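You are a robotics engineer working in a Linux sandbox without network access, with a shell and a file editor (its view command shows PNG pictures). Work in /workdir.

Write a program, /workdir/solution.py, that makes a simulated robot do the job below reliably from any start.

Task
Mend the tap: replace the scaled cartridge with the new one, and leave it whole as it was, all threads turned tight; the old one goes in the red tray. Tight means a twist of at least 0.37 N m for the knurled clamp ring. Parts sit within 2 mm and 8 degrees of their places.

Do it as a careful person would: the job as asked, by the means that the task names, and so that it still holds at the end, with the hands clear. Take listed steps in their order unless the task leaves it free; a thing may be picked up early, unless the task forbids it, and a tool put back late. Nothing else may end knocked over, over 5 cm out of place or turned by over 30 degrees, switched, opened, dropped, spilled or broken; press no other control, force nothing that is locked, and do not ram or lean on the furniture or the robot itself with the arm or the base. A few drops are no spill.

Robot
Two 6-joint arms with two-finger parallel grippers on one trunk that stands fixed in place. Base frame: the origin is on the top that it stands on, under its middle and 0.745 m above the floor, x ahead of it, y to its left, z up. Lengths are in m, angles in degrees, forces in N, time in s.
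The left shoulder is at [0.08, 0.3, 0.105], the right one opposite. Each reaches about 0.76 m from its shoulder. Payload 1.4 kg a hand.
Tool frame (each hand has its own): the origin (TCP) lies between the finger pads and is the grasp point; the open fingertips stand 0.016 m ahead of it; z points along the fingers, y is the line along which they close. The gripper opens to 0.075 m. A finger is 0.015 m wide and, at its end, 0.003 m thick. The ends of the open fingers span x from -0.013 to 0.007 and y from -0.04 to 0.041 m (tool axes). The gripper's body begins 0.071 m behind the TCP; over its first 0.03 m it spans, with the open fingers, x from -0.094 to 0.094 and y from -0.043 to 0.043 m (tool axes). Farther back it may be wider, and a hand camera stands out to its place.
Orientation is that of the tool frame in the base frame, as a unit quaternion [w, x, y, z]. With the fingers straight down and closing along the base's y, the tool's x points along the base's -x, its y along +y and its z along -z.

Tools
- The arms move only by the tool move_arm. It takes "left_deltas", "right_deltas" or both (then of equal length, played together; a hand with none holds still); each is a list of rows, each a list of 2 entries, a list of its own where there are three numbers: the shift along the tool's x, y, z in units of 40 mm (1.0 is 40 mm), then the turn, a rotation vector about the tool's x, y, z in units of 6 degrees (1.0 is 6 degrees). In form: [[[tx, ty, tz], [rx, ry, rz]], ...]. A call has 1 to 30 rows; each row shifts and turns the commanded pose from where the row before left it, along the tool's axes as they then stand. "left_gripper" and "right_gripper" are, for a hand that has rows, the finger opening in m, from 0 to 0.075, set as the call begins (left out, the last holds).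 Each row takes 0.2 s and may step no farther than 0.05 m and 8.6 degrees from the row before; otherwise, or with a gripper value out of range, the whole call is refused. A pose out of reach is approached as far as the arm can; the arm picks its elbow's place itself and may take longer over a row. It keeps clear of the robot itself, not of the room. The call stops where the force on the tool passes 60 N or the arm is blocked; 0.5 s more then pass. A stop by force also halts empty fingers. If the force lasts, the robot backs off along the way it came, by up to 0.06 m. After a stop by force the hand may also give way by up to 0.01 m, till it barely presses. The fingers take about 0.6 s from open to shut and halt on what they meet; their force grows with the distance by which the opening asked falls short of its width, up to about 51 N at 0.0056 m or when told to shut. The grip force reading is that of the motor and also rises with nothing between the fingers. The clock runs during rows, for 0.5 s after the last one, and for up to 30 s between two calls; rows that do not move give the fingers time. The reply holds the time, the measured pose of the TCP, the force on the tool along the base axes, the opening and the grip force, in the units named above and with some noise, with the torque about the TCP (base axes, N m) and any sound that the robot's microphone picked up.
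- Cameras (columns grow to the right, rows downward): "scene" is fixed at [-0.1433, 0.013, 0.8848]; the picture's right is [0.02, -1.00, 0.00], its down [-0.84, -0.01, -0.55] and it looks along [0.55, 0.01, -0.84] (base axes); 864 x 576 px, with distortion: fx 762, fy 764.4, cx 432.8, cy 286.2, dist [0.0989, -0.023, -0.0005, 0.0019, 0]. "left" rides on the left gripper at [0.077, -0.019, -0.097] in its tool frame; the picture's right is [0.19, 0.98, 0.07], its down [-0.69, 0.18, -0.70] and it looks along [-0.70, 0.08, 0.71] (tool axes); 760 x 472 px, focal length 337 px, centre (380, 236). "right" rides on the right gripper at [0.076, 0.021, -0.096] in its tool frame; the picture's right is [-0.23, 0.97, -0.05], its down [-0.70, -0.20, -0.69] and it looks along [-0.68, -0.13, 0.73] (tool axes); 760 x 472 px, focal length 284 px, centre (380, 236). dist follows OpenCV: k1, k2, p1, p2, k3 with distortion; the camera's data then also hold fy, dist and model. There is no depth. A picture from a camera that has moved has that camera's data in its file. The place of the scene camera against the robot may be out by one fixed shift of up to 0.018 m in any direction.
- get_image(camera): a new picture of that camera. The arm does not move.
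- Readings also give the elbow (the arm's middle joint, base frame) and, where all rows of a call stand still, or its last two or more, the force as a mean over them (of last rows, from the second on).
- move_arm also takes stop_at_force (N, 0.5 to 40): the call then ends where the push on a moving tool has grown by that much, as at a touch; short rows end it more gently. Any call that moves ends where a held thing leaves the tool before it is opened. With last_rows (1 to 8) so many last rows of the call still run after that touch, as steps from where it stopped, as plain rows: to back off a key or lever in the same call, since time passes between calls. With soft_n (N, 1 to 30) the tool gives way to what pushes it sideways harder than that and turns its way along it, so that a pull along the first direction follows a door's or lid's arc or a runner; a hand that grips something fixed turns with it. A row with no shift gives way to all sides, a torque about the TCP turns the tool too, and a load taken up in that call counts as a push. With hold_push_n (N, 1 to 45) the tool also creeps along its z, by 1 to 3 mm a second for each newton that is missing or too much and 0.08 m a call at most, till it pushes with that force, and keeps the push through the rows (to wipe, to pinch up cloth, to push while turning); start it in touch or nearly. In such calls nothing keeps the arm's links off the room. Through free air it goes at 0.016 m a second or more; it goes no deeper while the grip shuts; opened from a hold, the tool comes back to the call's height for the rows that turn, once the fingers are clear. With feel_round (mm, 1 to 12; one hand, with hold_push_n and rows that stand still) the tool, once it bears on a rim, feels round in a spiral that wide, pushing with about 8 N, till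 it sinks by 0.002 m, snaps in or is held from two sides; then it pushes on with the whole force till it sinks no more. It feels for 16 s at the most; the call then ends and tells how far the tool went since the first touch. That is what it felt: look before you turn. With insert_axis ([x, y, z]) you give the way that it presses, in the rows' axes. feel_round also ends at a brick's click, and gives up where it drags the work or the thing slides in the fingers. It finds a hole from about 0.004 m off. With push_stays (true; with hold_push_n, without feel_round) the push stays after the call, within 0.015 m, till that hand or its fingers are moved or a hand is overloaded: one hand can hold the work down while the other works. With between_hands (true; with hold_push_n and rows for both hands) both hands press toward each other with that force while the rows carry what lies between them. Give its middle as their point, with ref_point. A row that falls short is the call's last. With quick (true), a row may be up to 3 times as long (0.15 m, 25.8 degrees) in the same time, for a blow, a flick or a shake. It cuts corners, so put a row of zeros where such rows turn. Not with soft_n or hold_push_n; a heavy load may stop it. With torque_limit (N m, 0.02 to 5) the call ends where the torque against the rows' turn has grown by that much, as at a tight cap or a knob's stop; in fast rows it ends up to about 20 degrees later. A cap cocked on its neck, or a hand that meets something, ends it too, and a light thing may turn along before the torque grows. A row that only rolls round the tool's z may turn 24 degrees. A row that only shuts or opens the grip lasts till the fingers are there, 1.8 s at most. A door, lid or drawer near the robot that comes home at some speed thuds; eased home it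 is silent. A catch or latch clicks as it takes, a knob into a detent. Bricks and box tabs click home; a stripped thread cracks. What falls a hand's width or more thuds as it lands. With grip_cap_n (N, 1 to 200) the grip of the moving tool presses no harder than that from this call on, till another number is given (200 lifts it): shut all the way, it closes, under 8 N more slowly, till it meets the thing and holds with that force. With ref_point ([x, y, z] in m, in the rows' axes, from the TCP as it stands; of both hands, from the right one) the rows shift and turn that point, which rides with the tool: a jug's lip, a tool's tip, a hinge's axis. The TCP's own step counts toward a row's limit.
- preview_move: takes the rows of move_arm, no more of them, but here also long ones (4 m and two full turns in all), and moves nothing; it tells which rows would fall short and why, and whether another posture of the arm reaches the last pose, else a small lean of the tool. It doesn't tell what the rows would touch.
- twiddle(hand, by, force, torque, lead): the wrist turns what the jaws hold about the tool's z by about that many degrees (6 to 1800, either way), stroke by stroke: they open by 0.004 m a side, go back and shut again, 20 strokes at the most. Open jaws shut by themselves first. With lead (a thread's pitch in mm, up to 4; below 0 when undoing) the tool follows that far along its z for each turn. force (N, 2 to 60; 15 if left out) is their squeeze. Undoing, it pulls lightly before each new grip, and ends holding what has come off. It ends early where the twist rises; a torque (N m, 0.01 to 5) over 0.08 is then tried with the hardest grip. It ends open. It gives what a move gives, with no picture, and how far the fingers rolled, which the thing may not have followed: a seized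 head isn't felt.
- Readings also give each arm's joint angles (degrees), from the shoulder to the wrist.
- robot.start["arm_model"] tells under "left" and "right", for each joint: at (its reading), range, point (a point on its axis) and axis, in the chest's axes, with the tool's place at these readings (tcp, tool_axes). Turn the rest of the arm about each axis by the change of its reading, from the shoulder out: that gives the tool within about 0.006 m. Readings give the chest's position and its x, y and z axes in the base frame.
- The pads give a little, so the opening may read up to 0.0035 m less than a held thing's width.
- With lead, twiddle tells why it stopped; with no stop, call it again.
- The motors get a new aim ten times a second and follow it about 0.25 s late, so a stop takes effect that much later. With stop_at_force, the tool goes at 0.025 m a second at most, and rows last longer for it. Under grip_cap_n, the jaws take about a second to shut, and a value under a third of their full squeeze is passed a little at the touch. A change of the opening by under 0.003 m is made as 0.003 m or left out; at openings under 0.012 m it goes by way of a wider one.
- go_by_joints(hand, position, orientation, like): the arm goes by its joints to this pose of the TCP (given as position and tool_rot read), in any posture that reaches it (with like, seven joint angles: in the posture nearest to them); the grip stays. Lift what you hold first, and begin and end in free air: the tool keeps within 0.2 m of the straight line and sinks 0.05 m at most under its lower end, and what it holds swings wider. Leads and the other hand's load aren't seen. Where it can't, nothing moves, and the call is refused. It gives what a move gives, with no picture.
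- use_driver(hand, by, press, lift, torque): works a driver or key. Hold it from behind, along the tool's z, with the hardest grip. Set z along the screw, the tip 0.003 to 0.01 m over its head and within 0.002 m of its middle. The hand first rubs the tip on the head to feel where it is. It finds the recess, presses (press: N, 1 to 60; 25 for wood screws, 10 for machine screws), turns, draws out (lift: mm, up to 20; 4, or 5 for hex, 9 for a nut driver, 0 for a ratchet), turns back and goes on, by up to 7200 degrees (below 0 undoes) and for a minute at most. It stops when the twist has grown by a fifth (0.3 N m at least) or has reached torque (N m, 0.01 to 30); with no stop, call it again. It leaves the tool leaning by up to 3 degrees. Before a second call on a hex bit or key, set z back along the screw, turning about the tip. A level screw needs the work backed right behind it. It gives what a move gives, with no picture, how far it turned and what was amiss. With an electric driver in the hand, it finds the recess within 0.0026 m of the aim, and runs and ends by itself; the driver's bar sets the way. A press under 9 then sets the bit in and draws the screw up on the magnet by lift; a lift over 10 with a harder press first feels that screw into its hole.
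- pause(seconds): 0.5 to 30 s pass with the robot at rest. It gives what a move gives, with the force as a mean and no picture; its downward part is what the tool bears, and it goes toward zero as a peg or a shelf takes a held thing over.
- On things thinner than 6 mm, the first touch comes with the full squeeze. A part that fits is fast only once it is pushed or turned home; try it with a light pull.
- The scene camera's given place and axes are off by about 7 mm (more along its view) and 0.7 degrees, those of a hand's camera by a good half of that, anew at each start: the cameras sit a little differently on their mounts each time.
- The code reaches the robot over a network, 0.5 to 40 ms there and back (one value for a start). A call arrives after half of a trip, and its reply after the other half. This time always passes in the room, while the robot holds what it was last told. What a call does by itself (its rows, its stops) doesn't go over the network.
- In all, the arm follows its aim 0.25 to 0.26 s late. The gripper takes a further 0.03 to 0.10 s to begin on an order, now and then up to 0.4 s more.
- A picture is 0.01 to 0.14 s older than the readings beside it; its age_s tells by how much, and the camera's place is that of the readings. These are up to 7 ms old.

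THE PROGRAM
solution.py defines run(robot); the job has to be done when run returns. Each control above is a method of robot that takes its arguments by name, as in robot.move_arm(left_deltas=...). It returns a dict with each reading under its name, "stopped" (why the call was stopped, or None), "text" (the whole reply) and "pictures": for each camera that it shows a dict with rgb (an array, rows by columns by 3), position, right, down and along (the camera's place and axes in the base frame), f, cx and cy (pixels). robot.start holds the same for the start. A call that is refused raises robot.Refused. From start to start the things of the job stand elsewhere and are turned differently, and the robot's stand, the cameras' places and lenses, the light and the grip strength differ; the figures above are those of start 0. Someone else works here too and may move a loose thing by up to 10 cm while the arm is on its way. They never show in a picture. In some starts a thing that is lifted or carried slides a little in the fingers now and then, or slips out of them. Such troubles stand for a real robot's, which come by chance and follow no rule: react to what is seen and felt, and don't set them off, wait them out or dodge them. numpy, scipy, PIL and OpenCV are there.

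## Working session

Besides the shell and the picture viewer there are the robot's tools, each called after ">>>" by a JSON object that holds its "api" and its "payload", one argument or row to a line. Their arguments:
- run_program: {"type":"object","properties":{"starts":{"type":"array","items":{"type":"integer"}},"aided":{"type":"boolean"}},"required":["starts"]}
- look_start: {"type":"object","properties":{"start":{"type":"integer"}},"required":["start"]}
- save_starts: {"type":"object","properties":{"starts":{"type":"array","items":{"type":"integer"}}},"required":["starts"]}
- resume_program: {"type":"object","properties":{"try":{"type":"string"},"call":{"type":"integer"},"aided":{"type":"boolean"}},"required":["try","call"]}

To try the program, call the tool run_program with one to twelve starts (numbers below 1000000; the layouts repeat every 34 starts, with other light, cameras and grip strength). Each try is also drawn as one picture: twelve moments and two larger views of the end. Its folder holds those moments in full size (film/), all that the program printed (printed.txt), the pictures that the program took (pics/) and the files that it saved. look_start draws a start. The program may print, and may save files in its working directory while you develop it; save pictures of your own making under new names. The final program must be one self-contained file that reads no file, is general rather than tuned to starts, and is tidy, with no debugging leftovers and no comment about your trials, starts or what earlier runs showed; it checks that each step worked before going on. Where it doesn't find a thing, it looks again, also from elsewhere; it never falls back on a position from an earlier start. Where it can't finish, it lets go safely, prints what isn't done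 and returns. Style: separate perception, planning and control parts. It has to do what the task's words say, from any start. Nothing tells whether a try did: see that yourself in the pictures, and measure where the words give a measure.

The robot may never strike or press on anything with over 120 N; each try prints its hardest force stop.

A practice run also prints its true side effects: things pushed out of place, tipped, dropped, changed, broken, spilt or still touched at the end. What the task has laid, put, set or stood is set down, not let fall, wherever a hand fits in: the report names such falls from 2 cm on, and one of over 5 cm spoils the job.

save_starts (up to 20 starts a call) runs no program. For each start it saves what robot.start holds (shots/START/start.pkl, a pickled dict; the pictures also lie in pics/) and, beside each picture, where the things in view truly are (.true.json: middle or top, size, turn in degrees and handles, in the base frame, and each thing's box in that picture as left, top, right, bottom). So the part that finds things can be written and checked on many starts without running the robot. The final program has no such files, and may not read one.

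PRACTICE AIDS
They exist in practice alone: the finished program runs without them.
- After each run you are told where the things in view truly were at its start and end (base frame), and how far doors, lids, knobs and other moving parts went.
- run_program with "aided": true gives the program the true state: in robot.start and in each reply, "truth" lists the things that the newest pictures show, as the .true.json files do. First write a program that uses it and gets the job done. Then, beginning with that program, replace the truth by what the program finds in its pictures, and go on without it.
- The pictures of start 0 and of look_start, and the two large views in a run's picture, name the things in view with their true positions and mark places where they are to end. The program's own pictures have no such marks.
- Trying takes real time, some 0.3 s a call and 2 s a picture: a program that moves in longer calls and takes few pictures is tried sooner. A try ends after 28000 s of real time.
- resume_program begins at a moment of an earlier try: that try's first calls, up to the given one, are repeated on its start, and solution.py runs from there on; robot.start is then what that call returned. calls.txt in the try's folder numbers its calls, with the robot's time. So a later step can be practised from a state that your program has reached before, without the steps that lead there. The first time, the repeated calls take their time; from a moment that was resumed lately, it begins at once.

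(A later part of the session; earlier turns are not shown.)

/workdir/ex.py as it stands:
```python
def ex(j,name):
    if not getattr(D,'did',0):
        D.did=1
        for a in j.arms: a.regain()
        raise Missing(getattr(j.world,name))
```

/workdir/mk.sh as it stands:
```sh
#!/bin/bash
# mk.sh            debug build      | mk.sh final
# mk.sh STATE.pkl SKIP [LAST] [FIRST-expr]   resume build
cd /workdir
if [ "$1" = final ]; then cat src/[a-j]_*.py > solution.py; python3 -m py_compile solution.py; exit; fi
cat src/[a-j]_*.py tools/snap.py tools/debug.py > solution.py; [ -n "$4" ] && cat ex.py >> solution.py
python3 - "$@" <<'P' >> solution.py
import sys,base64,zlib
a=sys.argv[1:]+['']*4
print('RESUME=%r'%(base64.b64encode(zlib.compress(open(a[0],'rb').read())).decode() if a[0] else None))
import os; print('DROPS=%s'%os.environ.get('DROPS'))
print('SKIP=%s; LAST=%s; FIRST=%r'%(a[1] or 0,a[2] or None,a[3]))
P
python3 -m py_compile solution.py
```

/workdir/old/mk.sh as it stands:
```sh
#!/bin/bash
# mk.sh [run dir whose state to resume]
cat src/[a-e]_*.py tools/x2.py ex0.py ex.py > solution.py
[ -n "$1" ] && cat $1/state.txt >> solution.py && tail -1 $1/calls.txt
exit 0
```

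>>> {"api": "run_program", "payload": {
  "starts": [81,82,83,84,85,86,87,88,89,90],
  "aided": true
}}

```text
start 81: the program ran to its end; ended at 746 s after 464 calls; force stops 0; side effects: none; picture: runs/066_start81/film.png
truly, at the start (base frame, m): spare basin mixer middle [0.281, 0.102, 0.057], turned -94.0 degrees; new cartridge middle [0.263, 0.301, 0.035], turned -44.0 degrees; dome cover middle [0.313, 0.099, 0.118], turned -94.0 degrees; mixer lever middle [0.28, 0.102, 0.154], turned -94.0 degrees; lever plug middle [0.313, 0.099, 0.164], turned -94.0 degrees; grey spares tray middle [0.316, 0.326, 0.003], turned -101.0 degrees; mixer leaflet middle [0.608, 0.271, 0.13], turned -84.0 degrees; red tray middle [0.367, -0.102, 0.011], turned -79.0 degrees; orange t-shirt middle [0.603, -0.081, 0.019], its own corners (two of the hem, then the upper outer ends) [[0.651, -0.054, 0.0], [0.6, -0.088, -0.001], [0.565, -0.023, -0.002], [0.657, -0.192, -0.001]], the middle of its top edge [0.561, -0.121, -0.001], 22% lying open; teal bottle tray middle [0.224, 0.24, -0.171], turned -85.0 degrees; green caddy tray middle [0.524, 0.559, -0.179], turned -85.0 degrees
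truly, at the end (base frame, m): spare basin mixer middle [0.281, 0.102, 0.057], turned -94.0 degrees; dome cover middle [0.313, 0.1, 0.118], turned -91.0 degrees; mixer lever middle [0.28, 0.102, 0.154], turned -94.0 degrees; lever plug middle [0.313, 0.1, 0.164], turned -94.0 degrees; scaled cartridge middle [0.366, -0.102, 0.035], turned -139.0 degrees; grey spares tray middle [0.317, 0.325, 0.003], turned -101.0 degrees; red tray middle [0.367, -0.102, 0.011], turned -79.0 degrees; mixer leaflet middle [0.608, 0.271, 0.13], turned -84.0 degrees; teal bottle tray middle [0.224, 0.24, -0.171], turned -85.0 degrees
Trouble: the lever slipped out of the fingers
The tap is mended.

start 82: the program ran to its end; ended at 728 s after 470 calls; force stops 0; side effects: none; picture: runs/066_start82/film.png
truly, at the start (base frame, m): spare basin mixer middle [0.308, 0.1, 0.052], turned -88.0 degrees; new cartridge middle [0.17, 0.32, 0.03], turned 154.0 degrees; dome cover middle [0.34, 0.101, 0.112], turned -88.0 degrees; mixer lever middle [0.307, 0.1, 0.149], turned -88.0 degrees; lever plug middle [0.34, 0.101, 0.158], turned -88.0 degrees; red tray top [0.357, -0.066, -0.004], turned -80.0 degrees; mixer leaflet middle [0.535, 0.294, 0.124], turned -83.0 degrees; grey spares tray middle [0.261, 0.355, -0.002], turned -85.0 degrees; red tray middle [0.357, -0.066, 0.006], turned -80.0 degrees; orange t-shirt middle [0.563, -0.073, 0.013], its own corners (two of the hem, then the upper outer ends) [[0.611, -0.045, -0.005], [0.56, -0.079, -0.007], [0.525, -0.014, -0.007], [0.617, -0.183, -0.007]], the middle of its top edge [0.521, -0.112, -0.007], 22% lying open
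truly, at the end (base frame, m): spare basin mixer middle [0.308, 0.1, 0.052], turned -88.0 degrees; dome cover middle [0.34, 0.101, 0.112], turned 32.0 degrees; mixer lever middle [0.307, 0.1, 0.149], turned -88.0 degrees; lever plug middle [0.34, 0.101, 0.158], turned -88.0 degrees; scaled cartridge middle [0.337, -0.088, 0.03], turned -141.0 degrees; red tray top [0.357, -0.066, -0.004], turned -80.0 degrees; grey spares tray middle [0.261, 0.355, -0.002], turned -85.0 degrees; mixer leaflet middle [0.535, 0.294, 0.124], turned -83.0 degrees; red tray middle [0.357, -0.066, 0.006], turned -80.0 degrees; orange t-shirt middle [0.563, -0.073, 0.013], its own corners (two of the hem, then the upper outer ends) [[0.611, -0.045, -0.005], [0.56, -0.079, -0.007], [0.525, -0.014, -0.007], [0.617, -0.183, -0.007]], the middle of its top edge [0.521, -0.112, -0.007], 22% lying open
Trouble: the dome slipped out of the fingers
Trouble: the clamp ring slipped out of the fingers
The tap is mended.

start 83: the program ran to its end; ended at 853 s after 555 calls; force stops 0; side effects: none; picture: runs/066_start83/film.png
truly, at the start (base frame, m): spare basin mixer middle [0.362, 0.119, 0.052], turned -84.0 degrees; new cartridge middle [0.266, 0.327, 0.03], turned -21.0 degrees; dome cover middle [0.394, 0.122, 0.113], turned -84.0 degrees; mixer lever middle [0.361, 0.118, 0.149], turned -84.0 degrees; lever plug middle [0.394, 0.122, 0.159], turned -84.0 degrees; grey spares tray middle [0.31, 0.38, -0.002], turned -85.0 degrees; mixer leaflet middle [0.573, 0.33, 0.125], turned -81.0 degrees; red tray middle [0.362, -0.107, 0.006], turned -46.0 degrees; orange t-shirt middle [0.605, -0.048, 0.014], its own corners (two of the hem, then the upper outer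 ends) [[0.652, -0.02, -0.005], [0.601, -0.055, -0.006], [0.566, 0.01, -0.007], [0.66, -0.158, -0.006]], the middle of its top edge [0.563, -0.088, -0.006], 22% lying open
truly, at the end (base frame, m): spare basin mixer middle [0.361, 0.115, 0.052], turned -77.0 degrees; dome cover middle [0.393, 0.123, 0.113], turned -131.0 degrees; mixer lever middle [0.36, 0.115, 0.149], turned -76.0 degrees; lever plug middle [0.393, 0.123, 0.159], turned -76.0 degrees; scaled cartridge middle [0.36, -0.104, 0.03], turned -140.0 degrees; red tray top [0.362, -0.107, -0.004], turned -46.0 degrees; grey spares tray middle [0.311, 0.377, -0.002], turned -85.0 degrees; mixer leaflet middle [0.573, 0.33, 0.125], turned -81.0 degrees; red tray middle [0.362, -0.107, 0.006], turned -46.0 degrees
Trouble: the clamp ring slipped out of the fingers
Trouble: the clamp ring slipped out of the fingers
Trouble: the clamp ring slipped out of the fingers
Trouble: the dome slipped out of the fingers
Trouble: the dome slipped out of the fingers
The tap is mended.

start 84: the program ran to its end; ended at 636 s after 416 calls; force stops 0; side effects: none; picture: runs/066_start84/film.png
truly, at the start (base frame, m): spare basin mixer middle [0.224, 0.116, 0.058], turned -93.0 degrees; new cartridge middle [0.184, 0.3, 0.036], turned 81.0 degrees; dome cover middle [0.256, 0.114, 0.118], turned -93.0 degrees; mixer lever middle [0.223, 0.116, 0.155], turned -93.0 degrees; lever plug middle [0.256, 0.114, 0.165], turned -93.0 degrees; red tray top [0.288, -0.066, 0.002], turned -64.0 degrees; mixer leaflet middle [0.525, 0.254, 0.13], turned -93.0 degrees; grey spares tray middle [0.286, 0.325, 0.004], turned -99.0 degrees; orange t-shirt middle [0.499, -0.118, 0.02], its own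 corners (two of the hem, then the upper outer ends) [[0.551, -0.098, 0.001], [0.495, -0.124, -0.001], [0.47, -0.054, -0.001], [0.536, -0.235, -0.001]], the middle of its top edge [0.452, -0.15, 0.0], 22% lying open; red tray middle [0.288, -0.066, 0.012], turned -64.0 degrees
truly, at the end (base frame, m): spare basin mixer middle [0.224, 0.117, 0.058], turned -91.0 degrees; dome cover middle [0.256, 0.117, 0.118], turned -85.0 degrees; mixer lever middle [0.223, 0.117, 0.155], turned -90.0 degrees; lever plug middle [0.256, 0.117, 0.165], turned -90.0 degrees; scaled cartridge middle [0.283, -0.077, 0.036], turned -159.0 degrees; grey spares tray middle [0.286, 0.325, 0.004], turned -99.0 degrees; mixer leaflet middle [0.525, 0.254, 0.13], turned -93.0 degrees; red tray middle [0.288, -0.066, 0.012], turned -64.0 degrees; orange t-shirt middle [0.499, -0.118, 0.02], its own corners (two of the hem, then the upper outer ends) [[0.551, -0.098, 0.001], [0.495, -0.124, -0.001], [0.47, -0.054, -0.001], [0.536, -0.235, -0.001]], the middle of its top edge [0.452, -0.15, 0.0], 22% lying open
Trouble: test drop
Trouble: the lever is not where it was
The tap is mended.

start 85: the program ran to its end; ended at 683 s after 450 calls; force stops 0; side effects: none; picture: runs/066_start85/film.png
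truly, at the start (base frame, m): spare basin mixer middle [0.333, 0.207, 0.057], turned -60.0 degrees; new cartridge middle [0.228, 0.434, 0.035], turned -124.0 degrees; dome cover middle [0.36, 0.223, 0.118], turned -60.0 degrees; mixer lever middle [0.332, 0.207, 0.154], turned -60.0 degrees; lever plug middle [0.36, 0.223, 0.164], turned -60.0 degrees; red tray top [0.366, 0.034, 0.001], turned -83.0 degrees; mixer leaflet middle [0.579, 0.438, 0.13], turned -86.0 degrees; grey spares tray middle [0.302, 0.49, 0.003], turned -101.0 degrees; red tray middle [0.366, 0.034, 0.011], turned -83.0 degrees; orange t-shirt middle [0.59, 0.051, 0.019], its own corners (two of the hem, then the upper outer ends) [[0.638, 0.08, 0.0], [0.587, 0.045, -0.001], [0.552, 0.109, -0.002], [0.646, -0.058, -0.001]], the middle of its top edge [0.549, 0.012, -0.001], 22% lying open
truly, at the end (base frame, m): spare basin mixer middle [0.333, 0.207, 0.057], turned -60.0 degrees; dome cover middle [0.36, 0.223, 0.118], turned -64.0 degrees; mixer lever middle [0.332, 0.206, 0.154], turned -59.0 degrees; lever plug middle [0.36, 0.223, 0.164], turned -59.0 degrees; scaled cartridge middle [0.353, 0.027, 0.035], turned -140.0 degrees; red tray top [0.366, 0.034, 0.001], turned -83.0 degrees; grey spares tray middle [0.302, 0.49, 0.003], turned -101.0 degrees; mixer leaflet middle [0.579, 0.438, 0.13], turned -86.0 degrees; red tray middle [0.366, 0.034, 0.011], turned -83.0 degrees
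Trouble: the dome slipped out of the fingers
Trouble: the dome slipped out of the fingers
Trouble: test drop
Trouble: the clamp ring slipped out of the fingers
The tap is mended.

start 86: the program ran to its end; ended at 909 s after 564 calls; force stops 0; side effects: none; picture: runs/066_start86/film.png
truly, at the start (base frame, m): spare basin mixer middle [0.344, 0.099, 0.06], turned -70.0 degrees; new cartridge middle [0.267, 0.272, 0.038], turned -50.0 degrees; dome cover middle [0.374, 0.11, 0.12], turned -70.0 degrees; mixer lever middle [0.343, 0.099, 0.157], turned -70.0 degrees; lever plug middle [0.374, 0.11, 0.166], turned -70.0 degrees; red tray top [0.363, -0.061, 0.004], turned -79.0 degrees; grey spares tray middle [0.323, 0.32, 0.006], turned -85.0 degrees; mixer leaflet middle [0.559, 0.392, 0.132], turned -83.0 degrees; red tray middle [0.363, -0.061, 0.014], turned -79.0 degrees; orange t-shirt middle [0.603, -0.042, 0.021], its own corners (two of the hem, then the upper outer ends) [[0.65, -0.014, 0.003], [0.6, -0.049, 0.001], [0.564, 0.015, 0.001], [0.659, -0.152, 0.001]], the middle of its top edge [0.562, -0.082, 0.001], 22% lying open
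truly, at the end (base frame, m): spare basin mixer middle [0.347, 0.103, 0.06], turned -71.0 degrees; dome cover middle [0.378, 0.114, 0.12], turned -145.0 degrees; mixer lever middle [0.346, 0.103, 0.157], turned -71.0 degrees; lever plug middle [0.378, 0.114, 0.166], turned -71.0 degrees; scaled cartridge middle [0.385, -0.076, 0.038], turned -61.0 degrees; red tray top [0.363, -0.061, 0.004], turned -79.0 degrees; grey spares tray middle [0.323, 0.32, 0.006], turned -85.0 degrees; mixer leaflet middle [0.559, 0.392, 0.132], turned -83.0 degrees; red tray middle [0.363, -0.061, 0.014], turned -79.0 degrees
Trouble: the lever slipped out of the fingers
Trouble: the dome slipped out of the fingers
Trouble: the old cartridge slipped out of the fingers
The tap is mended.

start 87: the program ran to its end; ended at 562 s after 371 calls; force stops 0; side effects: none; picture: runs/066_start87/film.png
truly, at the start (base frame, m): spare basin mixer middle [0.172, 0.058, 0.057], turned -101.0 degrees; new cartridge middle [0.2, 0.252, 0.035], turned 65.0 degrees; dome cover middle [0.203, 0.052, 0.118], turned -101.0 degrees; mixer lever middle [0.171, 0.059, 0.154], turned -101.0 degrees; lever plug middle [0.203, 0.052, 0.164], turned -101.0 degrees; red tray top [0.244, -0.146, 0.001], turned -88.0 degrees; orange t-shirt middle [0.462, -0.167, 0.019], its own corners (two of the hem, then the upper outer ends) [[0.514, -0.149, 0.0], [0.457, -0.173, -0.001], [0.435, -0.103, -0.002], [0.495, -0.286, -0.001]], the middle of its top edge [0.413, -0.198, -0.001], 22% lying open; grey spares tray middle [0.26, 0.293, 0.003], turned -91.0 degrees; mixer leaflet middle [0.515, 0.153, 0.13], turned -91.0 degrees; red tray middle [0.244, -0.146, 0.011], turned -88.0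 degrees
truly, at the end (base frame, m): spare basin mixer middle [0.172, 0.061, 0.057], turned -101.0 degrees; dome cover middle [0.203, 0.055, 0.118], turned -101.0 degrees; mixer lever middle [0.171, 0.061, 0.154], turned -100.0 degrees; lever plug middle [0.203, 0.055, 0.164], turned -100.0 degrees; scaled cartridge middle [0.239, -0.141, 0.035], turned -59.0 degrees; red tray top [0.244, -0.146, 0.001], turned -88.0 degrees; grey spares tray middle [0.26, 0.293, 0.003], turned -91.0 degrees; red tray middle [0.244, -0.146, 0.011], turned -88.0 degrees; orange t-shirt middle [0.462, -0.167, 0.019], its own corners (two of the hem, then the upper outer ends) [[0.514, -0.149, 0.0], [0.457, -0.173, -0.001], [0.435, -0.103, -0.002], [0.495, -0.286, -0.001]], the middle of its top edge [0.413, -0.198, -0.001], 22% lying open; mixer leaflet middle [0.515, 0.153, 0.13], turned -91.0 degrees
Trouble: the clamp ring slipped out of the fingers
Trouble: test drop
Trouble: the old cartridge slipped out of the fingers
The tap is mended.

start 88: the program ran to its end; ended at 658 s after 452 calls; force stops 0; side effects: none; picture: runs/066_start88/film.png
truly, at the start (base frame, m): spare basin mixer middle [0.195, 0.093, 0.051], turned -128.0 degrees; new cartridge middle [0.348, 0.2, 0.029], turned 61.0 degrees; dome cover middle [0.221, 0.073, 0.112], turned -128.0 degrees; mixer lever middle [0.194, 0.094, 0.148], turned -128.0 degrees; lever plug middle [0.221, 0.073, 0.158], turned -128.0 degrees; red tray top [0.153, -0.119, -0.005], turned -101.0 degrees; orange t-shirt middle [0.321, -0.289, 0.013], its own corners (two of the hem, then the upper outer ends) [[0.374, -0.305, -0.006], [0.314, -0.291, -0.007], [0.338, -0.221, -0.008], [0.278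, -0.404, -0.007]], the middle of its top edge [0.264, -0.285, -0.007], 22% lying open; grey spares tray middle [0.408, 0.19, -0.003], turned -140.0 degrees; red tray middle [0.153, -0.119, 0.005], turned -101.0 degrees; mixer leaflet middle [0.622, 0.01, 0.124], turned -131.0 degrees
truly, at the end (base frame, m): spare basin mixer middle [0.195, 0.093, 0.051], turned -128.0 degrees; dome cover middle [0.221, 0.073, 0.112], turned 136.0 degrees; mixer lever middle [0.194, 0.094, 0.148], turned -127.0 degrees; lever plug middle [0.221, 0.073, 0.158], turned -127.0 degrees; scaled cartridge middle [0.164, -0.119, 0.029], turned -159.0 degrees; red tray top [0.153, -0.119, -0.005], turned -101.0 degrees; orange t-shirt middle [0.321, -0.289, 0.013], its own corners (two of the hem, then the upper outer ends) [[0.374, -0.305, -0.006], [0.314, -0.291, -0.007], [0.338, -0.221, -0.008], [0.278, -0.404, -0.007]], the middle of its top edge [0.264, -0.285, -0.007], 22% lying open; grey spares tray middle [0.408, 0.19, -0.003], turned -140.0 degrees; red tray middle [0.153, -0.119, 0.005], turned -101.0 degrees
Trouble: the dome slipped out of the fingers
The tap is mended.

start 89: the program ran to its end; ended at 570 s after 396 calls; force stops 1, the hardest at 60 N; side effects: none; picture: runs/066_start89/film.png
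truly, at the start (base frame, m): spare basin mixer middle [0.182, 0.027, 0.057], turned -120.0 degrees; new cartridge middle [0.176, 0.214, 0.035], turned 131.0 degrees; dome cover middle [0.21, 0.011, 0.118], turned -120.0 degrees; mixer lever middle [0.181, 0.028, 0.154], turned -120.0 degrees; lever plug middle [0.21, 0.011, 0.164], turned -120.0 degrees; red tray middle [0.33, -0.201, 0.011], turned -89.0 degrees; grey spares tray middle [0.261, 0.25, 0.003], turned -84.0 degrees; orange t-shirt middle [0.53, -0.192, 0.019], its own corners (two of the hem, then the upper outer ends) [[0.581, -0.169, 0.0], [0.526, -0.198, -0.001], [0.498, -0.13, -0.002], [0.573, -0.307, -0.001]], the middle of its top edge [0.485, -0.226, -0.001], 22% lying open; mixer leaflet middle [0.541, 0.133, 0.13], turned -92.0 degrees
truly, at the end (base frame, m): spare basin mixer middle [0.182, 0.027, 0.057], turned -120.0 degrees; dome cover middle [0.21, 0.011, 0.118], turned -119.0 degrees; mixer lever middle [0.181, 0.028, 0.154], turned -120.0 degrees; lever plug middle [0.21, 0.011, 0.164], turned -120.0 degrees; scaled cartridge middle [0.331, -0.201, 0.035], turned 120.0 degrees; red tray top [0.33, -0.201, 0.001], turned -89.0 degrees; grey spares tray middle [0.261, 0.25, 0.003], turned -84.0 degrees; red tray middle [0.33, -0.201, 0.011], turned -89.0 degrees; orange t-shirt middle [0.53, -0.192, 0.019], its own corners (two of the hem, then the upper outer ends) [[0.581, -0.169, 0.0], [0.526, -0.198, -0.001], [0.498, -0.13, -0.002], [0.573, -0.307, -0.001]], the middle of its top edge [0.485, -0.226, -0.001], 22% lying open; mixer leaflet middle [0.541, 0.133, 0.13], turned -92.0 degrees
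The tap is mended.

start 90: the program ran to its end; ended at 1045 s after 678 calls; force stops 0; side effects: none; picture: runs/066_start90/film.png
truly, at the start (base frame, m): spare basin mixer middle [0.272, 0.201, 0.06], turned -89.0 degrees; new cartridge middle [0.248, 0.4, 0.038], turned 51.0 degrees; dome cover middle [0.304, 0.202, 0.12], turned -89.0 degrees; mixer lever middle [0.271, 0.201, 0.157], turned -89.0 degrees; lever plug middle [0.304, 0.202, 0.167], turned -89.0 degrees; red tray top [0.298, 0.016, 0.004], turned -90.0 degrees; mixer leaflet middle [0.559, 0.358, 0.132], turned -92.0 degrees; grey spares tray middle [0.304, 0.427, 0.006], turned -108.0 degrees; orange t-shirt middle [0.518, -0.027, 0.022], its own corners (two of the hem, then the upper outer ends) [[0.57, -0.006, 0.003], [0.514, -0.033, 0.001], [0.489, 0.036, 0.001], [0.557, -0.144, 0.001]], the middle of its top edge [0.471, -0.06, 0.002], 22% lying open; red tray middle [0.298, 0.016, 0.014], turned -90.0 degrees
truly, at the end (base frame, m): spare basin mixer middle [0.272, 0.201, 0.06], turned -89.0 degrees; dome cover middle [0.304, 0.202, 0.12], turned 66.0 degrees; mixer lever middle [0.271, 0.201, 0.157], turned -89.0 degrees; lever plug middle [0.304, 0.202, 0.167], turned -89.0 degrees; scaled cartridge middle [0.313, 0.021, 0.022], turned -140.0 degrees; red tray top [0.298, 0.016, 0.004], turned -90.0 degrees; grey spares tray middle [0.304, 0.427, 0.006], turned -108.0 degrees; mixer leaflet middle [0.559, 0.358, 0.132], turned -92.0 degrees; red tray middle [0.298, 0.016, 0.014], turned -90.0 degrees; orange t-shirt middle [0.518, -0.027, 0.022], its own corners (two of the hem, then the upper outer ends) [[0.57, -0.006, 0.003], [0.514, -0.033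, 0.001], [0.489, 0.036, 0.001], [0.557, -0.144, 0.001]], the middle of its top edge [0.471, -0.06, 0.002], 22% lying open
Trouble: the dome slipped out of the fingers
Trouble: the dome slipped out of the fingers
Trouble: the clamp ring slipped out of the fingers
Trouble: the old cartridge slipped out of the fingers
Trouble: the dome slipped out of the fingers
The tap is mended.
```

```bash
cd /workdir; ./mk.sh final && awk 'length>120' solution.py | wc -l; grep -nE "#" solution.py | grep -vE "# =====|# ----" | cut -c1-170; grep -nE "open\(|pickle|import |debug|truth" solution.py; python3 -m pyflakes solution.py 2>&1 | head; wc -l solution.py
```

```text
0
27:# Geometry: a pose is a 4 x 4 matrix, in metres and radians
131:# Shapes: solids that tell their edges as seen from an eye, and what lies inside them
296:# Perception, part 1: pictures, and fitting solids to their edges
488:    SHARED = 5.0  # neighbouring edge points share their errors, so this many count as one
570:# Models of the hand and of the things (mm); a thing's origin is the middle of its underside
577:LEAN = 22 * DEG  # the usual lean of the tool, at which the wedge of a finger points straight down
582:FOOTPLATE = box((-46, 46), (-113, 113), (0, 61))  # under each arm, with the room that the robot keeps from it
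761:# Kinematics of one arm; joint angles and poses may come in stacks
859:# Perception, part 2: what is believed about the things, the cameras and the arms
953:        self.joints, self.troubled = self.chain.home, []  # troubled: postures in which something went wrong
1009:        self.fumbles = 0  # how often in a row the hands have set out to pick it up in vain
1010:        self.makeshift = None  # the width at which it is gripped, if that is not by its proper grip
1091:# Perception, part 3: following and finding things in one picture
1332:# Planning: where to grip, to look and to put things down, and how to get there
1375:    UPRIGHT = 14 * DEG  # the greatest tilt at which a part is still taken by its proper grip
1376:    TOPPLING = 97 * DEG  # the tilt beyond which a round part that is put on its side falls on its head
1377:    TURNED = 2.0  # what it costs to put a round part back turned otherwise than it was
1706:# Control of one arm, whose joints are springs with friction
1897:# Skills, part 1: moving about and looking
1900:MIDDLE = np.array([0.32, 0.1, 0.0])  # of the space that both arms reach
2049:# Skills, part 2: picking up and putting down
2164:# Skills, part 3: work on the tap, which the right hand holds down
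2169:    TIGHT = 0.64  # N m; well above what is asked, since the joints' friction takes a part of it
2419:# The job: each step goes on from whatever state it finds, so that it can be tried again
7:import contextlib
8:import copy
9:import itertools
11:import cv2
12:import numpy as np
13:from scipy import ndimage
14:from scipy.spatial import ConvexHull
15:from scipy.spatial.transform import Rotation
python3.13: No module named pyflakes
2584 solution.py
```

>>> {"api": "run_program", "payload": {
  "starts": [252,253,254,255,256,257,258,259,260,261,262,263]
}}

```text
start 252: the program ran to its end; ended at 586 s after 398 calls; force stops 0; side effects: none; picture: runs/067_start252/film.png
truly, at the start (base frame, m): spare basin mixer middle [0.308, 0.1, 0.052], turned -88.0 degrees; new cartridge middle [0.17, 0.32, 0.03], turned 154.0 degrees; dome cover middle [0.34, 0.101, 0.112], turned -88.0 degrees; mixer lever middle [0.307, 0.1, 0.149], turned -88.0 degrees; lever plug middle [0.34, 0.101, 0.158], turned -88.0 degrees; red tray top [0.357, -0.066, -0.004], turned -80.0 degrees; mixer leaflet middle [0.535, 0.294, 0.124], turned -83.0 degrees; grey spares tray middle [0.261, 0.355, -0.002], turned -85.0 degrees; red tray middle [0.357, -0.066, 0.006], turned -80.0 degrees; orange t-shirt middle [0.563, -0.073, 0.013], its own corners (two of the hem, then the upper outer ends) [[0.611, -0.045, -0.005], [0.56, -0.079, -0.007], [0.525, -0.014, -0.007], [0.617, -0.183, -0.007]], the middle of its top edge [0.521, -0.112, -0.007], 22% lying open
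truly, at the end (base frame, m): spare basin mixer middle [0.309, 0.1, 0.052], turned -88.0 degrees; dome cover middle [0.341, 0.101, 0.112], turned -87.0 degrees; mixer lever middle [0.308, 0.1, 0.149], turned -88.0 degrees; lever plug middle [0.341, 0.101, 0.158], turned -88.0 degrees; scaled cartridge middle [0.336, -0.087, 0.03], turned -140.0 degrees; grey spares tray middle [0.261, 0.355, -0.002], turned -85.0 degrees; mixer leaflet middle [0.535, 0.294, 0.124], turned -83.0 degrees; red tray middle [0.357, -0.066, 0.006], turned -80.0 degrees; orange t-shirt middle [0.563, -0.073, 0.013], its own corners (two of the hem, then the upper outer ends) [[0.611, -0.045, -0.005], [0.56, -0.079, -0.007], [0.525, -0.014, -0.007], [0.617, -0.183, -0.007]], the middle of its top edge [0.521, -0.112, -0.007], 22% lying open
The tap is mended.

start 253: the program ran to its end; ended at 565 s after 390 calls; force stops 0; side effects: none; picture: runs/067_start253/film.png
truly, at the start (base frame, m): spare basin mixer middle [0.362, 0.119, 0.052], turned -84.0 degrees; new cartridge middle [0.266, 0.327, 0.03], turned -21.0 degrees; dome cover middle [0.394, 0.122, 0.113], turned -84.0 degrees; mixer lever middle [0.361, 0.118, 0.149], turned -84.0 degrees; lever plug middle [0.394, 0.122, 0.159], turned -84.0 degrees; grey spares tray middle [0.31, 0.38, -0.002], turned -85.0 degrees; mixer leaflet middle [0.573, 0.33, 0.125], turned -81.0 degrees; red tray middle [0.362, -0.107, 0.006], turned -46.0 degrees; orange t-shirt middle [0.605, -0.048, 0.014], its own corners (two of the hem, then the upper outer ends) [[0.652, -0.02, -0.005], [0.601, -0.055, -0.006], [0.566, 0.01, -0.007], [0.66, -0.158, -0.006]], the middle of its top edge [0.563, -0.088, -0.006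], 22% lying open
truly, at the end (base frame, m): spare basin mixer middle [0.362, 0.119, 0.052], turned -84.0 degrees; dome cover middle [0.394, 0.122, 0.113], turned -84.0 degrees; mixer lever middle [0.361, 0.119, 0.149], turned -84.0 degrees; lever plug middle [0.394, 0.122, 0.159], turned -84.0 degrees; scaled cartridge middle [0.359, -0.105, 0.03], turned -160.0 degrees; red tray top [0.362, -0.107, -0.004], turned -46.0 degrees; grey spares tray middle [0.31, 0.38, -0.002], turned -85.0 degrees; mixer leaflet middle [0.573, 0.33, 0.125], turned -81.0 degrees; red tray middle [0.362, -0.107, 0.006], turned -46.0 degrees
Trouble: the red tray is not where it was
The tap is mended.

start 254: the program ran to its end; ended at 523 s after 354 calls; force stops 0; side effects: none; picture: runs/067_start254/film.png
truly, at the start (base frame, m): spare basin mixer middle [0.224, 0.116, 0.058], turned -93.0 degrees; new cartridge middle [0.184, 0.3, 0.036], turned 81.0 degrees; dome cover middle [0.256, 0.114, 0.118], turned -93.0 degrees; mixer lever middle [0.223, 0.116, 0.155], turned -93.0 degrees; lever plug middle [0.256, 0.114, 0.165], turned -93.0 degrees; red tray top [0.288, -0.066, 0.002], turned -64.0 degrees; mixer leaflet middle [0.525, 0.254, 0.13], turned -93.0 degrees; grey spares tray middle [0.286, 0.325, 0.004], turned -99.0 degrees; orange t-shirt middle [0.499, -0.118, 0.02], its own corners (two of the hem, then the upper outer ends) [[0.551, -0.098, 0.001], [0.495, -0.124, -0.001], [0.47, -0.054, -0.001], [0.536, -0.235, -0.001]], the middle of its top edge [0.452, -0.15, 0.0], 22% lying open; red tray middle [0.288, -0.066, 0.012], turned -64.0 degrees
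truly, at the end (base frame, m): spare basin mixer middle [0.224, 0.116, 0.058], turned -93.0 degrees; dome cover middle [0.256, 0.114, 0.118], turned -94.0 degrees; mixer lever middle [0.223, 0.116, 0.155], turned -92.0 degrees; lever plug middle [0.256, 0.114, 0.165], turned -92.0 degrees; scaled cartridge middle [0.285, -0.089, 0.036], turned -139.0 degrees; red tray top [0.288, -0.066, 0.002], turned -64.0 degrees; grey spares tray middle [0.286, 0.325, 0.004], turned -99.0 degrees; mixer leaflet middle [0.525, 0.254, 0.13], turned -93.0 degrees; red tray middle [0.288, -0.066, 0.012], turned -64.0 degrees; orange t-shirt middle [0.499, -0.118, 0.02], its own corners (two of the hem, then the upper outer ends) [[0.551, -0.098, 0.001], [0.495, -0.124, -0.001], [0.47, -0.054, -0.001], [0.536, -0.235, -0.001]], the middle of its top edge [0.452, -0.15, 0.0], 22% lying open
The tap is mended.

start 255: the program ran to its end; ended at 701 s after 480 calls; force stops 0; side effects: none; picture: runs/067_start255/film.png
truly, at the start (base frame, m): spare basin mixer middle [0.333, 0.207, 0.057], turned -60.0 degrees; new cartridge middle [0.228, 0.434, 0.035], turned -124.0 degrees; dome cover middle [0.36, 0.223, 0.118], turned -60.0 degrees; mixer lever middle [0.332, 0.207, 0.154], turned -60.0 degrees; lever plug middle [0.36, 0.223, 0.164], turned -60.0 degrees; red tray top [0.366, 0.034, 0.001], turned -83.0 degrees; mixer leaflet middle [0.579, 0.438, 0.13], turned -86.0 degrees; grey spares tray middle [0.302, 0.49, 0.003], turned -101.0 degrees; red tray middle [0.366, 0.034, 0.011], turned -83.0 degrees; orange t-shirt middle [0.59, 0.051, 0.019], its own corners (two of the hem, then the upper outer ends) [[0.638, 0.08, 0.0], [0.587, 0.045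, -0.001], [0.552, 0.109, -0.002], [0.646, -0.058, -0.001]], the middle of its top edge [0.549, 0.012, -0.001], 22% lying open
truly, at the end (base frame, m): spare basin mixer middle [0.334, 0.209, 0.057], turned -65.0 degrees; dome cover middle [0.363, 0.222, 0.118], turned -85.0 degrees; mixer lever middle [0.333, 0.208, 0.154], turned -64.0 degrees; lever plug middle [0.363, 0.222, 0.164], turned -64.0 degrees; scaled cartridge middle [0.364, 0.026, 0.035], turned -141.0 degrees; red tray top [0.366, 0.034, 0.001], turned -83.0 degrees; grey spares tray middle [0.302, 0.491, 0.003], turned -101.0 degrees; mixer leaflet middle [0.579, 0.438, 0.13], turned -86.0 degrees; red tray middle [0.366, 0.034, 0.011], turned -83.0 degrees
Trouble: the dome does not sit in its place
The tap is mended.

start 256: the program ran to its end; ended at 592 s after 397 calls; force stops 0; side effects: none; picture: runs/067_start256/film.png
truly, at the start (base frame, m): spare basin mixer middle [0.344, 0.099, 0.06], turned -70.0 degrees; new cartridge middle [0.267, 0.272, 0.038], turned -50.0 degrees; dome cover middle [0.374, 0.11, 0.12], turned -70.0 degrees; mixer lever middle [0.343, 0.099, 0.157], turned -70.0 degrees; lever plug middle [0.374, 0.11, 0.166], turned -70.0 degrees; red tray top [0.363, -0.061, 0.004], turned -79.0 degrees; grey spares tray middle [0.323, 0.32, 0.006], turned -85.0 degrees; mixer leaflet middle [0.559, 0.392, 0.132], turned -83.0 degrees; red tray middle [0.363, -0.061, 0.014], turned -79.0 degrees; orange t-shirt middle [0.603, -0.042, 0.021], its own corners (two of the hem, then the upper outer ends) [[0.65, -0.014, 0.003], [0.6, -0.049, 0.001], [0.564, 0.015, 0.001], [0.659, -0.152, 0.001]], the middle of its top edge [0.562, -0.082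, 0.001], 22% lying open
truly, at the end (base frame, m): spare basin mixer middle [0.344, 0.099, 0.06], turned -70.0 degrees; dome cover middle [0.374, 0.11, 0.12], turned -76.0 degrees; mixer lever middle [0.343, 0.098, 0.157], turned -70.0 degrees; lever plug middle [0.374, 0.11, 0.166], turned -70.0 degrees; scaled cartridge middle [0.352, -0.073, 0.038], turned -60.0 degrees; red tray top [0.363, -0.061, 0.004], turned -79.0 degrees; grey spares tray middle [0.323, 0.32, 0.006], turned -85.0 degrees; mixer leaflet middle [0.559, 0.392, 0.132], turned -83.0 degrees; red tray middle [0.363, -0.061, 0.014], turned -79.0 degrees
Trouble: the clamp ring slipped out of the fingers
The tap is mended.

start 257: the program ran to its end; ended at 530 s after 372 calls; force stops 0; side effects: none; picture: runs/067_start257/film.png
truly, at the start (base frame, m): spare basin mixer middle [0.172, 0.058, 0.057], turned -101.0 degrees; new cartridge middle [0.2, 0.252, 0.035], turned 65.0 degrees; dome cover middle [0.203, 0.052, 0.118], turned -101.0 degrees; mixer lever middle [0.171, 0.059, 0.154], turned -101.0 degrees; lever plug middle [0.203, 0.052, 0.164], turned -101.0 degrees; red tray top [0.244, -0.146, 0.001], turned -88.0 degrees; orange t-shirt middle [0.462, -0.167, 0.019], its own corners (two of the hem, then the upper outer ends) [[0.514, -0.149, 0.0], [0.457, -0.173, -0.001], [0.435, -0.103, -0.002], [0.495, -0.286, -0.001]], the middle of its top edge [0.413, -0.198, -0.001], 22% lying open; grey spares tray middle [0.26, 0.293, 0.003], turned -91.0 degrees; mixer leaflet middle [0.515, 0.153, 0.13], turned -91.0 degrees; red tray middle [0.244, -0.146, 0.011], turned -88.0 degrees
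truly, at the end (base frame, m): spare basin mixer middle [0.172, 0.058, 0.057], turned -101.0 degrees; dome cover middle [0.203, 0.052, 0.118], turned -99.0 degrees; mixer lever middle [0.171, 0.058, 0.154], turned -100.0 degrees; lever plug middle [0.203, 0.052, 0.164], turned -100.0 degrees; scaled cartridge middle [0.241, -0.154, 0.035], turned -59.0 degrees; red tray top [0.244, -0.146, 0.001], turned -88.0 degrees; grey spares tray middle [0.26, 0.293, 0.003], turned -91.0 degrees; red tray middle [0.244, -0.146, 0.011], turned -88.0 degrees; orange t-shirt middle [0.462, -0.167, 0.019], its own corners (two of the hem, then the upper outer ends) [[0.514, -0.149, 0.0], [0.457, -0.173, -0.001], [0.435, -0.103, -0.002], [0.495, -0.286, -0.001]], the middle of its top edge [0.413, -0.198, -0.001], 22% lying open; mixer leaflet middle [0.515, 0.153, 0.13], turned -91.0 degrees
The tap is mended.

start 258: the program ran to its end; ended at 650 s after 449 calls; force stops 0; side effects: none; picture: runs/067_start258/film.png
truly, at the start (base frame, m): spare basin mixer middle [0.195, 0.093, 0.051], turned -128.0 degrees; new cartridge middle [0.348, 0.2, 0.029], turned 61.0 degrees; dome cover middle [0.221, 0.073, 0.112], turned -128.0 degrees; mixer lever middle [0.194, 0.094, 0.148], turned -128.0 degrees; lever plug middle [0.221, 0.073, 0.158], turned -128.0 degrees; red tray top [0.153, -0.119, -0.005], turned -101.0 degrees; orange t-shirt middle [0.321, -0.289, 0.013], its own corners (two of the hem, then the upper outer ends) [[0.374, -0.305, -0.006], [0.314, -0.291, -0.007], [0.338, -0.221, -0.008], [0.278, -0.404, -0.007]], the middle of its top edge [0.264, -0.285, -0.007], 22% lying open; grey spares tray middle [0.408, 0.19, -0.003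], turned -140.0 degrees; red tray middle [0.153, -0.119, 0.005], turned -101.0 degrees; mixer leaflet middle [0.622, 0.01, 0.124], turned -131.0 degrees
truly, at the end (base frame, m): spare basin mixer middle [0.195, 0.093, 0.051], turned -128.0 degrees; dome cover middle [0.221, 0.073, 0.112], turned -127.0 degrees; mixer lever middle [0.194, 0.094, 0.148], turned -128.0 degrees; lever plug middle [0.221, 0.073, 0.158], turned -128.0 degrees; scaled cartridge middle [0.165, -0.119, 0.029], turned -160.0 degrees; red tray top [0.153, -0.119, -0.005], turned -101.0 degrees; orange t-shirt middle [0.321, -0.289, 0.013], its own corners (two of the hem, then the upper outer ends) [[0.374, -0.305, -0.006], [0.314, -0.291, -0.007], [0.338, -0.221, -0.008], [0.278, -0.404, -0.007]], the middle of its top edge [0.264, -0.285, -0.007], 22% lying open; grey spares tray middle [0.408, 0.19, -0.003], turned -140.0 degrees; red tray middle [0.153, -0.119, 0.005], turned -101.0 degrees
The tap is mended.

start 259: the program ran to its end; ended at 590 s after 417 calls; force stops 0; side effects: none; picture: runs/067_start259/film.png
truly, at the start (base frame, m): spare basin mixer middle [0.182, 0.027, 0.057], turned -120.0 degrees; new cartridge middle [0.176, 0.214, 0.035], turned 131.0 degrees; dome cover middle [0.21, 0.011, 0.118], turned -120.0 degrees; mixer lever middle [0.181, 0.028, 0.154], turned -120.0 degrees; lever plug middle [0.21, 0.011, 0.164], turned -120.0 degrees; red tray middle [0.33, -0.201, 0.011], turned -89.0 degrees; grey spares tray middle [0.261, 0.25, 0.003], turned -84.0 degrees; orange t-shirt middle [0.53, -0.192, 0.019], its own corners (two of the hem, then the upper outer ends) [[0.581, -0.169, 0.0], [0.526, -0.198, -0.001],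 [0.498, -0.13, -0.002], [0.573, -0.307, -0.001]], the middle of its top edge [0.485, -0.226, -0.001], 22% lying open; mixer leaflet middle [0.541, 0.133, 0.13], turned -92.0 degrees
truly, at the end (base frame, m): spare basin mixer middle [0.182, 0.029, 0.057], turned -120.0 degrees; dome cover middle [0.21, 0.013, 0.118], turned -120.0 degrees; mixer lever middle [0.181, 0.03, 0.154], turned -119.0 degrees; lever plug middle [0.21, 0.013, 0.164], turned -119.0 degrees; scaled cartridge middle [0.33, -0.202, 0.035], turned 119.0 degrees; red tray top [0.33, -0.201, 0.001], turned -89.0 degrees; grey spares tray middle [0.261, 0.25, 0.003], turned -84.0 degrees; red tray middle [0.33, -0.201, 0.011], turned -89.0 degrees; orange t-shirt middle [0.53, -0.192, 0.019], its own corners (two of the hem, then the upper outer ends) [[0.581, -0.169, 0.0], [0.526, -0.198, -0.001], [0.498, -0.13, -0.002], [0.573, -0.307, -0.001]], the middle of its top edge [0.485, -0.226, -0.001], 22% lying open; mixer leaflet middle [0.541, 0.133, 0.13], turned -92.0 degrees
The tap is mended.

start 260: the program ran to its end; ended at 718 s after 469 calls; force stops 0; side effects: none; picture: runs/067_start260/film.png
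truly, at the start (base frame, m): spare basin mixer middle [0.272, 0.201, 0.06], turned -89.0 degrees; new cartridge middle [0.248, 0.4, 0.038], turned 51.0 degrees; dome cover middle [0.304, 0.202, 0.12], turned -89.0 degrees; mixer lever middle [0.271, 0.201, 0.157], turned -89.0 degrees; lever plug middle [0.304, 0.202, 0.167], turned -89.0 degrees; mixer leaflet middle [0.559, 0.358, 0.132], turned -92.0 degrees; grey spares tray middle [0.304, 0.427, 0.006], turned -108.0 degrees; orange t-shirt middle [0.518, -0.027, 0.022], its own corners (two of the hem, then the upper outer ends) [[0.57, -0.006, 0.003], [0.514, -0.033, 0.001], [0.489, 0.036, 0.001], [0.557, -0.144, 0.001]], the middle of its top edge [0.471, -0.06, 0.002], 22% lying open; red tray middle [0.298, 0.016, 0.014], turned -90.0 degrees
truly, at the end (base frame, m): spare basin mixer middle [0.272, 0.201, 0.06], turned -89.0 degrees; dome cover middle [0.304, 0.202, 0.12], turned -90.0 degrees; mixer lever middle [0.271, 0.201, 0.157], turned -89.0 degrees; lever plug middle [0.304, 0.202, 0.167], turned -89.0 degrees; scaled cartridge middle [0.294, 0.006, 0.038], turned -139.0 degrees; grey spares tray middle [0.304, 0.427, 0.006], turned -108.0 degrees; mixer leaflet middle [0.559, 0.358, 0.132], turned -92.0 degrees; red tray middle [0.298, 0.016, 0.014], turned -90.0 degrees; orange t-shirt middle [0.518, -0.027, 0.022], its own corners (two of the hem, then the upper outer ends) [[0.57, -0.006, 0.003], [0.514, -0.033, 0.001], [0.489, 0.036, 0.001], [0.557, -0.144, 0.001]], the middle of its top edge [0.471, -0.06, 0.002], 22% lying open
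Trouble: the clamp ring is not where it was
Trouble: a pose was out of reach
The tap is mended.

start 261: the program ran to its end; ended at 569 s after 381 calls; force stops 0; side effects: none; picture: runs/067_start261/film.png
truly, at the start (base frame, m): spare basin mixer middle [0.246, 0.108, 0.052], turned -92.0 degrees; new cartridge middle [0.381, 0.271, 0.03], turned -11.0 degrees; dome cover middle [0.278, 0.106, 0.113], turned -92.0 degrees; mixer lever middle [0.245, 0.108, 0.149], turned -92.0 degrees; lever plug middle [0.278, 0.106, 0.159], turned -92.0 degrees; red tray top [0.171, -0.111, -0.004], turned -123.0 degrees; orange t-shirt middle [0.38, -0.238, 0.014], its own corners (two of the hem, then the upper outer ends) [[0.434, -0.251, -0.005], [0.373, -0.24, -0.006], [0.393, -0.17, -0.007], [0.343, -0.355, -0.006]], the middle of its top edge [0.323, -0.237, -0.006], 22% lying open; grey spares tray middle [0.461, 0.243, -0.002], turned -130.0 degrees; red tray middle [0.171, -0.111, 0.006], turned -123.0 degrees; mixer leaflet middle [0.666, 0.086, 0.125], turned -131.0 degrees
truly, at the end (base frame, m): spare basin mixer middle [0.246, 0.108, 0.052], turned -92.0 degrees; dome cover middle [0.278, 0.106, 0.113], turned -91.0 degrees; mixer lever middle [0.245, 0.107, 0.149], turned -91.0 degrees; lever plug middle [0.278, 0.106, 0.159], turned -91.0 degrees; scaled cartridge middle [0.171, -0.107, 0.03], turned -160.0 degrees; red tray top [0.171, -0.111, -0.004], turned -123.0 degrees; orange t-shirt middle [0.38, -0.238, 0.014], its own corners (two of the hem, then the upper outer ends) [[0.434, -0.251, -0.005], [0.373, -0.24, -0.006], [0.393, -0.17, -0.007], [0.343, -0.355, -0.006]], the middle of its top edge [0.323,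 -0.237, -0.006], 22% lying open; grey spares tray middle [0.461, 0.243, -0.002], turned -130.0 degrees; red tray middle [0.171, -0.111, 0.006], turned -123.0 degrees
The tap is mended.

start 262: the program ran to its end; ended at 528 s after 370 calls; force stops 0; side effects: none; picture: runs/067_start262/film.png
truly, at the start (base frame, m): spare basin mixer middle [0.196, 0.066, 0.054], turned -85.0 degrees; new cartridge middle [0.184, 0.221, 0.032], turned -99.0 degrees; dome cover middle [0.228, 0.069, 0.115], turned -85.0 degrees; mixer lever middle [0.194, 0.066, 0.151], turned -85.0 degrees; lever plug middle [0.228, 0.069, 0.161], turned -85.0 degrees; red tray top [0.294, -0.089, -0.002], turned -70.0 degrees; mixer leaflet middle [0.538, 0.21, 0.127], turned -94.0 degrees; grey spares tray middle [0.276, 0.255, 0.0], turned -92.0 degrees; orange t-shirt middle [0.508, -0.176, 0.016], its own corners (two of the hem, then the upper outer ends) [[0.56, -0.157, -0.003], [0.503, -0.181, -0.004], [0.48, -0.111, -0.005], [0.542, -0.294, -0.004]], the middle of its top edge [0.459, -0.207, -0.004], 22% lying open; red tray middle [0.294, -0.089, 0.008], turned -70.0 degrees
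truly, at the end (base frame, m): spare basin mixer middle [0.196, 0.066, 0.054], turned -85.0 degrees; dome cover middle [0.228, 0.069, 0.115], turned -86.0 degrees; mixer lever middle [0.194, 0.067, 0.151], turned -86.0 degrees; lever plug middle [0.228, 0.069, 0.161], turned -86.0 degrees; scaled cartridge middle [0.279, -0.117, 0.032], turned -40.0 degrees; grey spares tray middle [0.276, 0.255, 0.0], turned -92.0 degrees; mixer leaflet middle [0.538, 0.21, 0.127], turned -94.0 degrees; orange t-shirt middle [0.508, -0.176, 0.016], its own corners (two of the hem, then the upper outer ends) [[0.56, -0.157, -0.003], [0.503, -0.181, -0.004], [0.48, -0.111, -0.005], [0.542, -0.294, -0.004]], the middle of its top edge [0.459, -0.207, -0.004], 22% lying open; red tray middle [0.294, -0.089, 0.008], turned -70.0 degrees
The tap is mended.

start 263: the program ran to its end; ended at 514 s after 351 calls; force stops 0; side effects: none; picture: runs/067_start263/film.png
truly, at the start (base frame, m): spare basin mixer middle [0.307, 0.082, 0.051], turned -139.0 degrees; new cartridge middle [0.379, 0.29, 0.029], turned 140.0 degrees; dome cover middle [0.328, 0.057, 0.112], turned -139.0 degrees; mixer lever middle [0.306, 0.082, 0.148], turned -139.0 degrees; lever plug middle [0.328, 0.057, 0.158], turned -139.0 degrees; red tray top [0.194, -0.087, -0.005], turned -168.0 degrees; orange t-shirt middle [0.351, -0.222, 0.013], its own corners (two of the hem, then the upper outer ends) [[0.404, -0.24, -0.006], [0.344, -0.223, -0.007], [0.371, -0.155, -0.008], [0.303, -0.335, -0.007]], the middle of its top edge [0.294, -0.215, -0.007], 22% lying open; grey spares tray middle [0.471, 0.245, -0.003], turned -136.0 degrees; red tray middle [0.194, -0.087, 0.005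], turned -168.0 degrees; mixer leaflet middle [0.648, 0.064, 0.124], turned -129.0 degrees
truly, at the end (base frame, m): spare basin mixer middle [0.307, 0.082, 0.051], turned -139.0 degrees; dome cover middle [0.328, 0.058, 0.112], turned -139.0 degrees; mixer lever middle [0.306, 0.083, 0.148], turned -139.0 degrees; lever plug middle [0.328, 0.058, 0.158], turned -139.0 degrees; scaled cartridge middle [0.192, -0.086, 0.029], turned -161.0 degrees; red tray top [0.194, -0.087, -0.005], turned -168.0 degrees; orange t-shirt middle [0.351, -0.222, 0.013], its own corners (two of the hem, then the upper outer ends) [[0.404, -0.24, -0.006], [0.344, -0.223, -0.007], [0.371, -0.155, -0.008], [0.303, -0.335, -0.007]], the middle of its top edge [0.294, -0.215, -0.007], 22% lying open; grey spares tray middle [0.471, 0.245, -0.003], turned -136.0 degrees; red tray middle [0.194, -0.087, 0.005], turned -168.0 degrees
The tap is mended.
```

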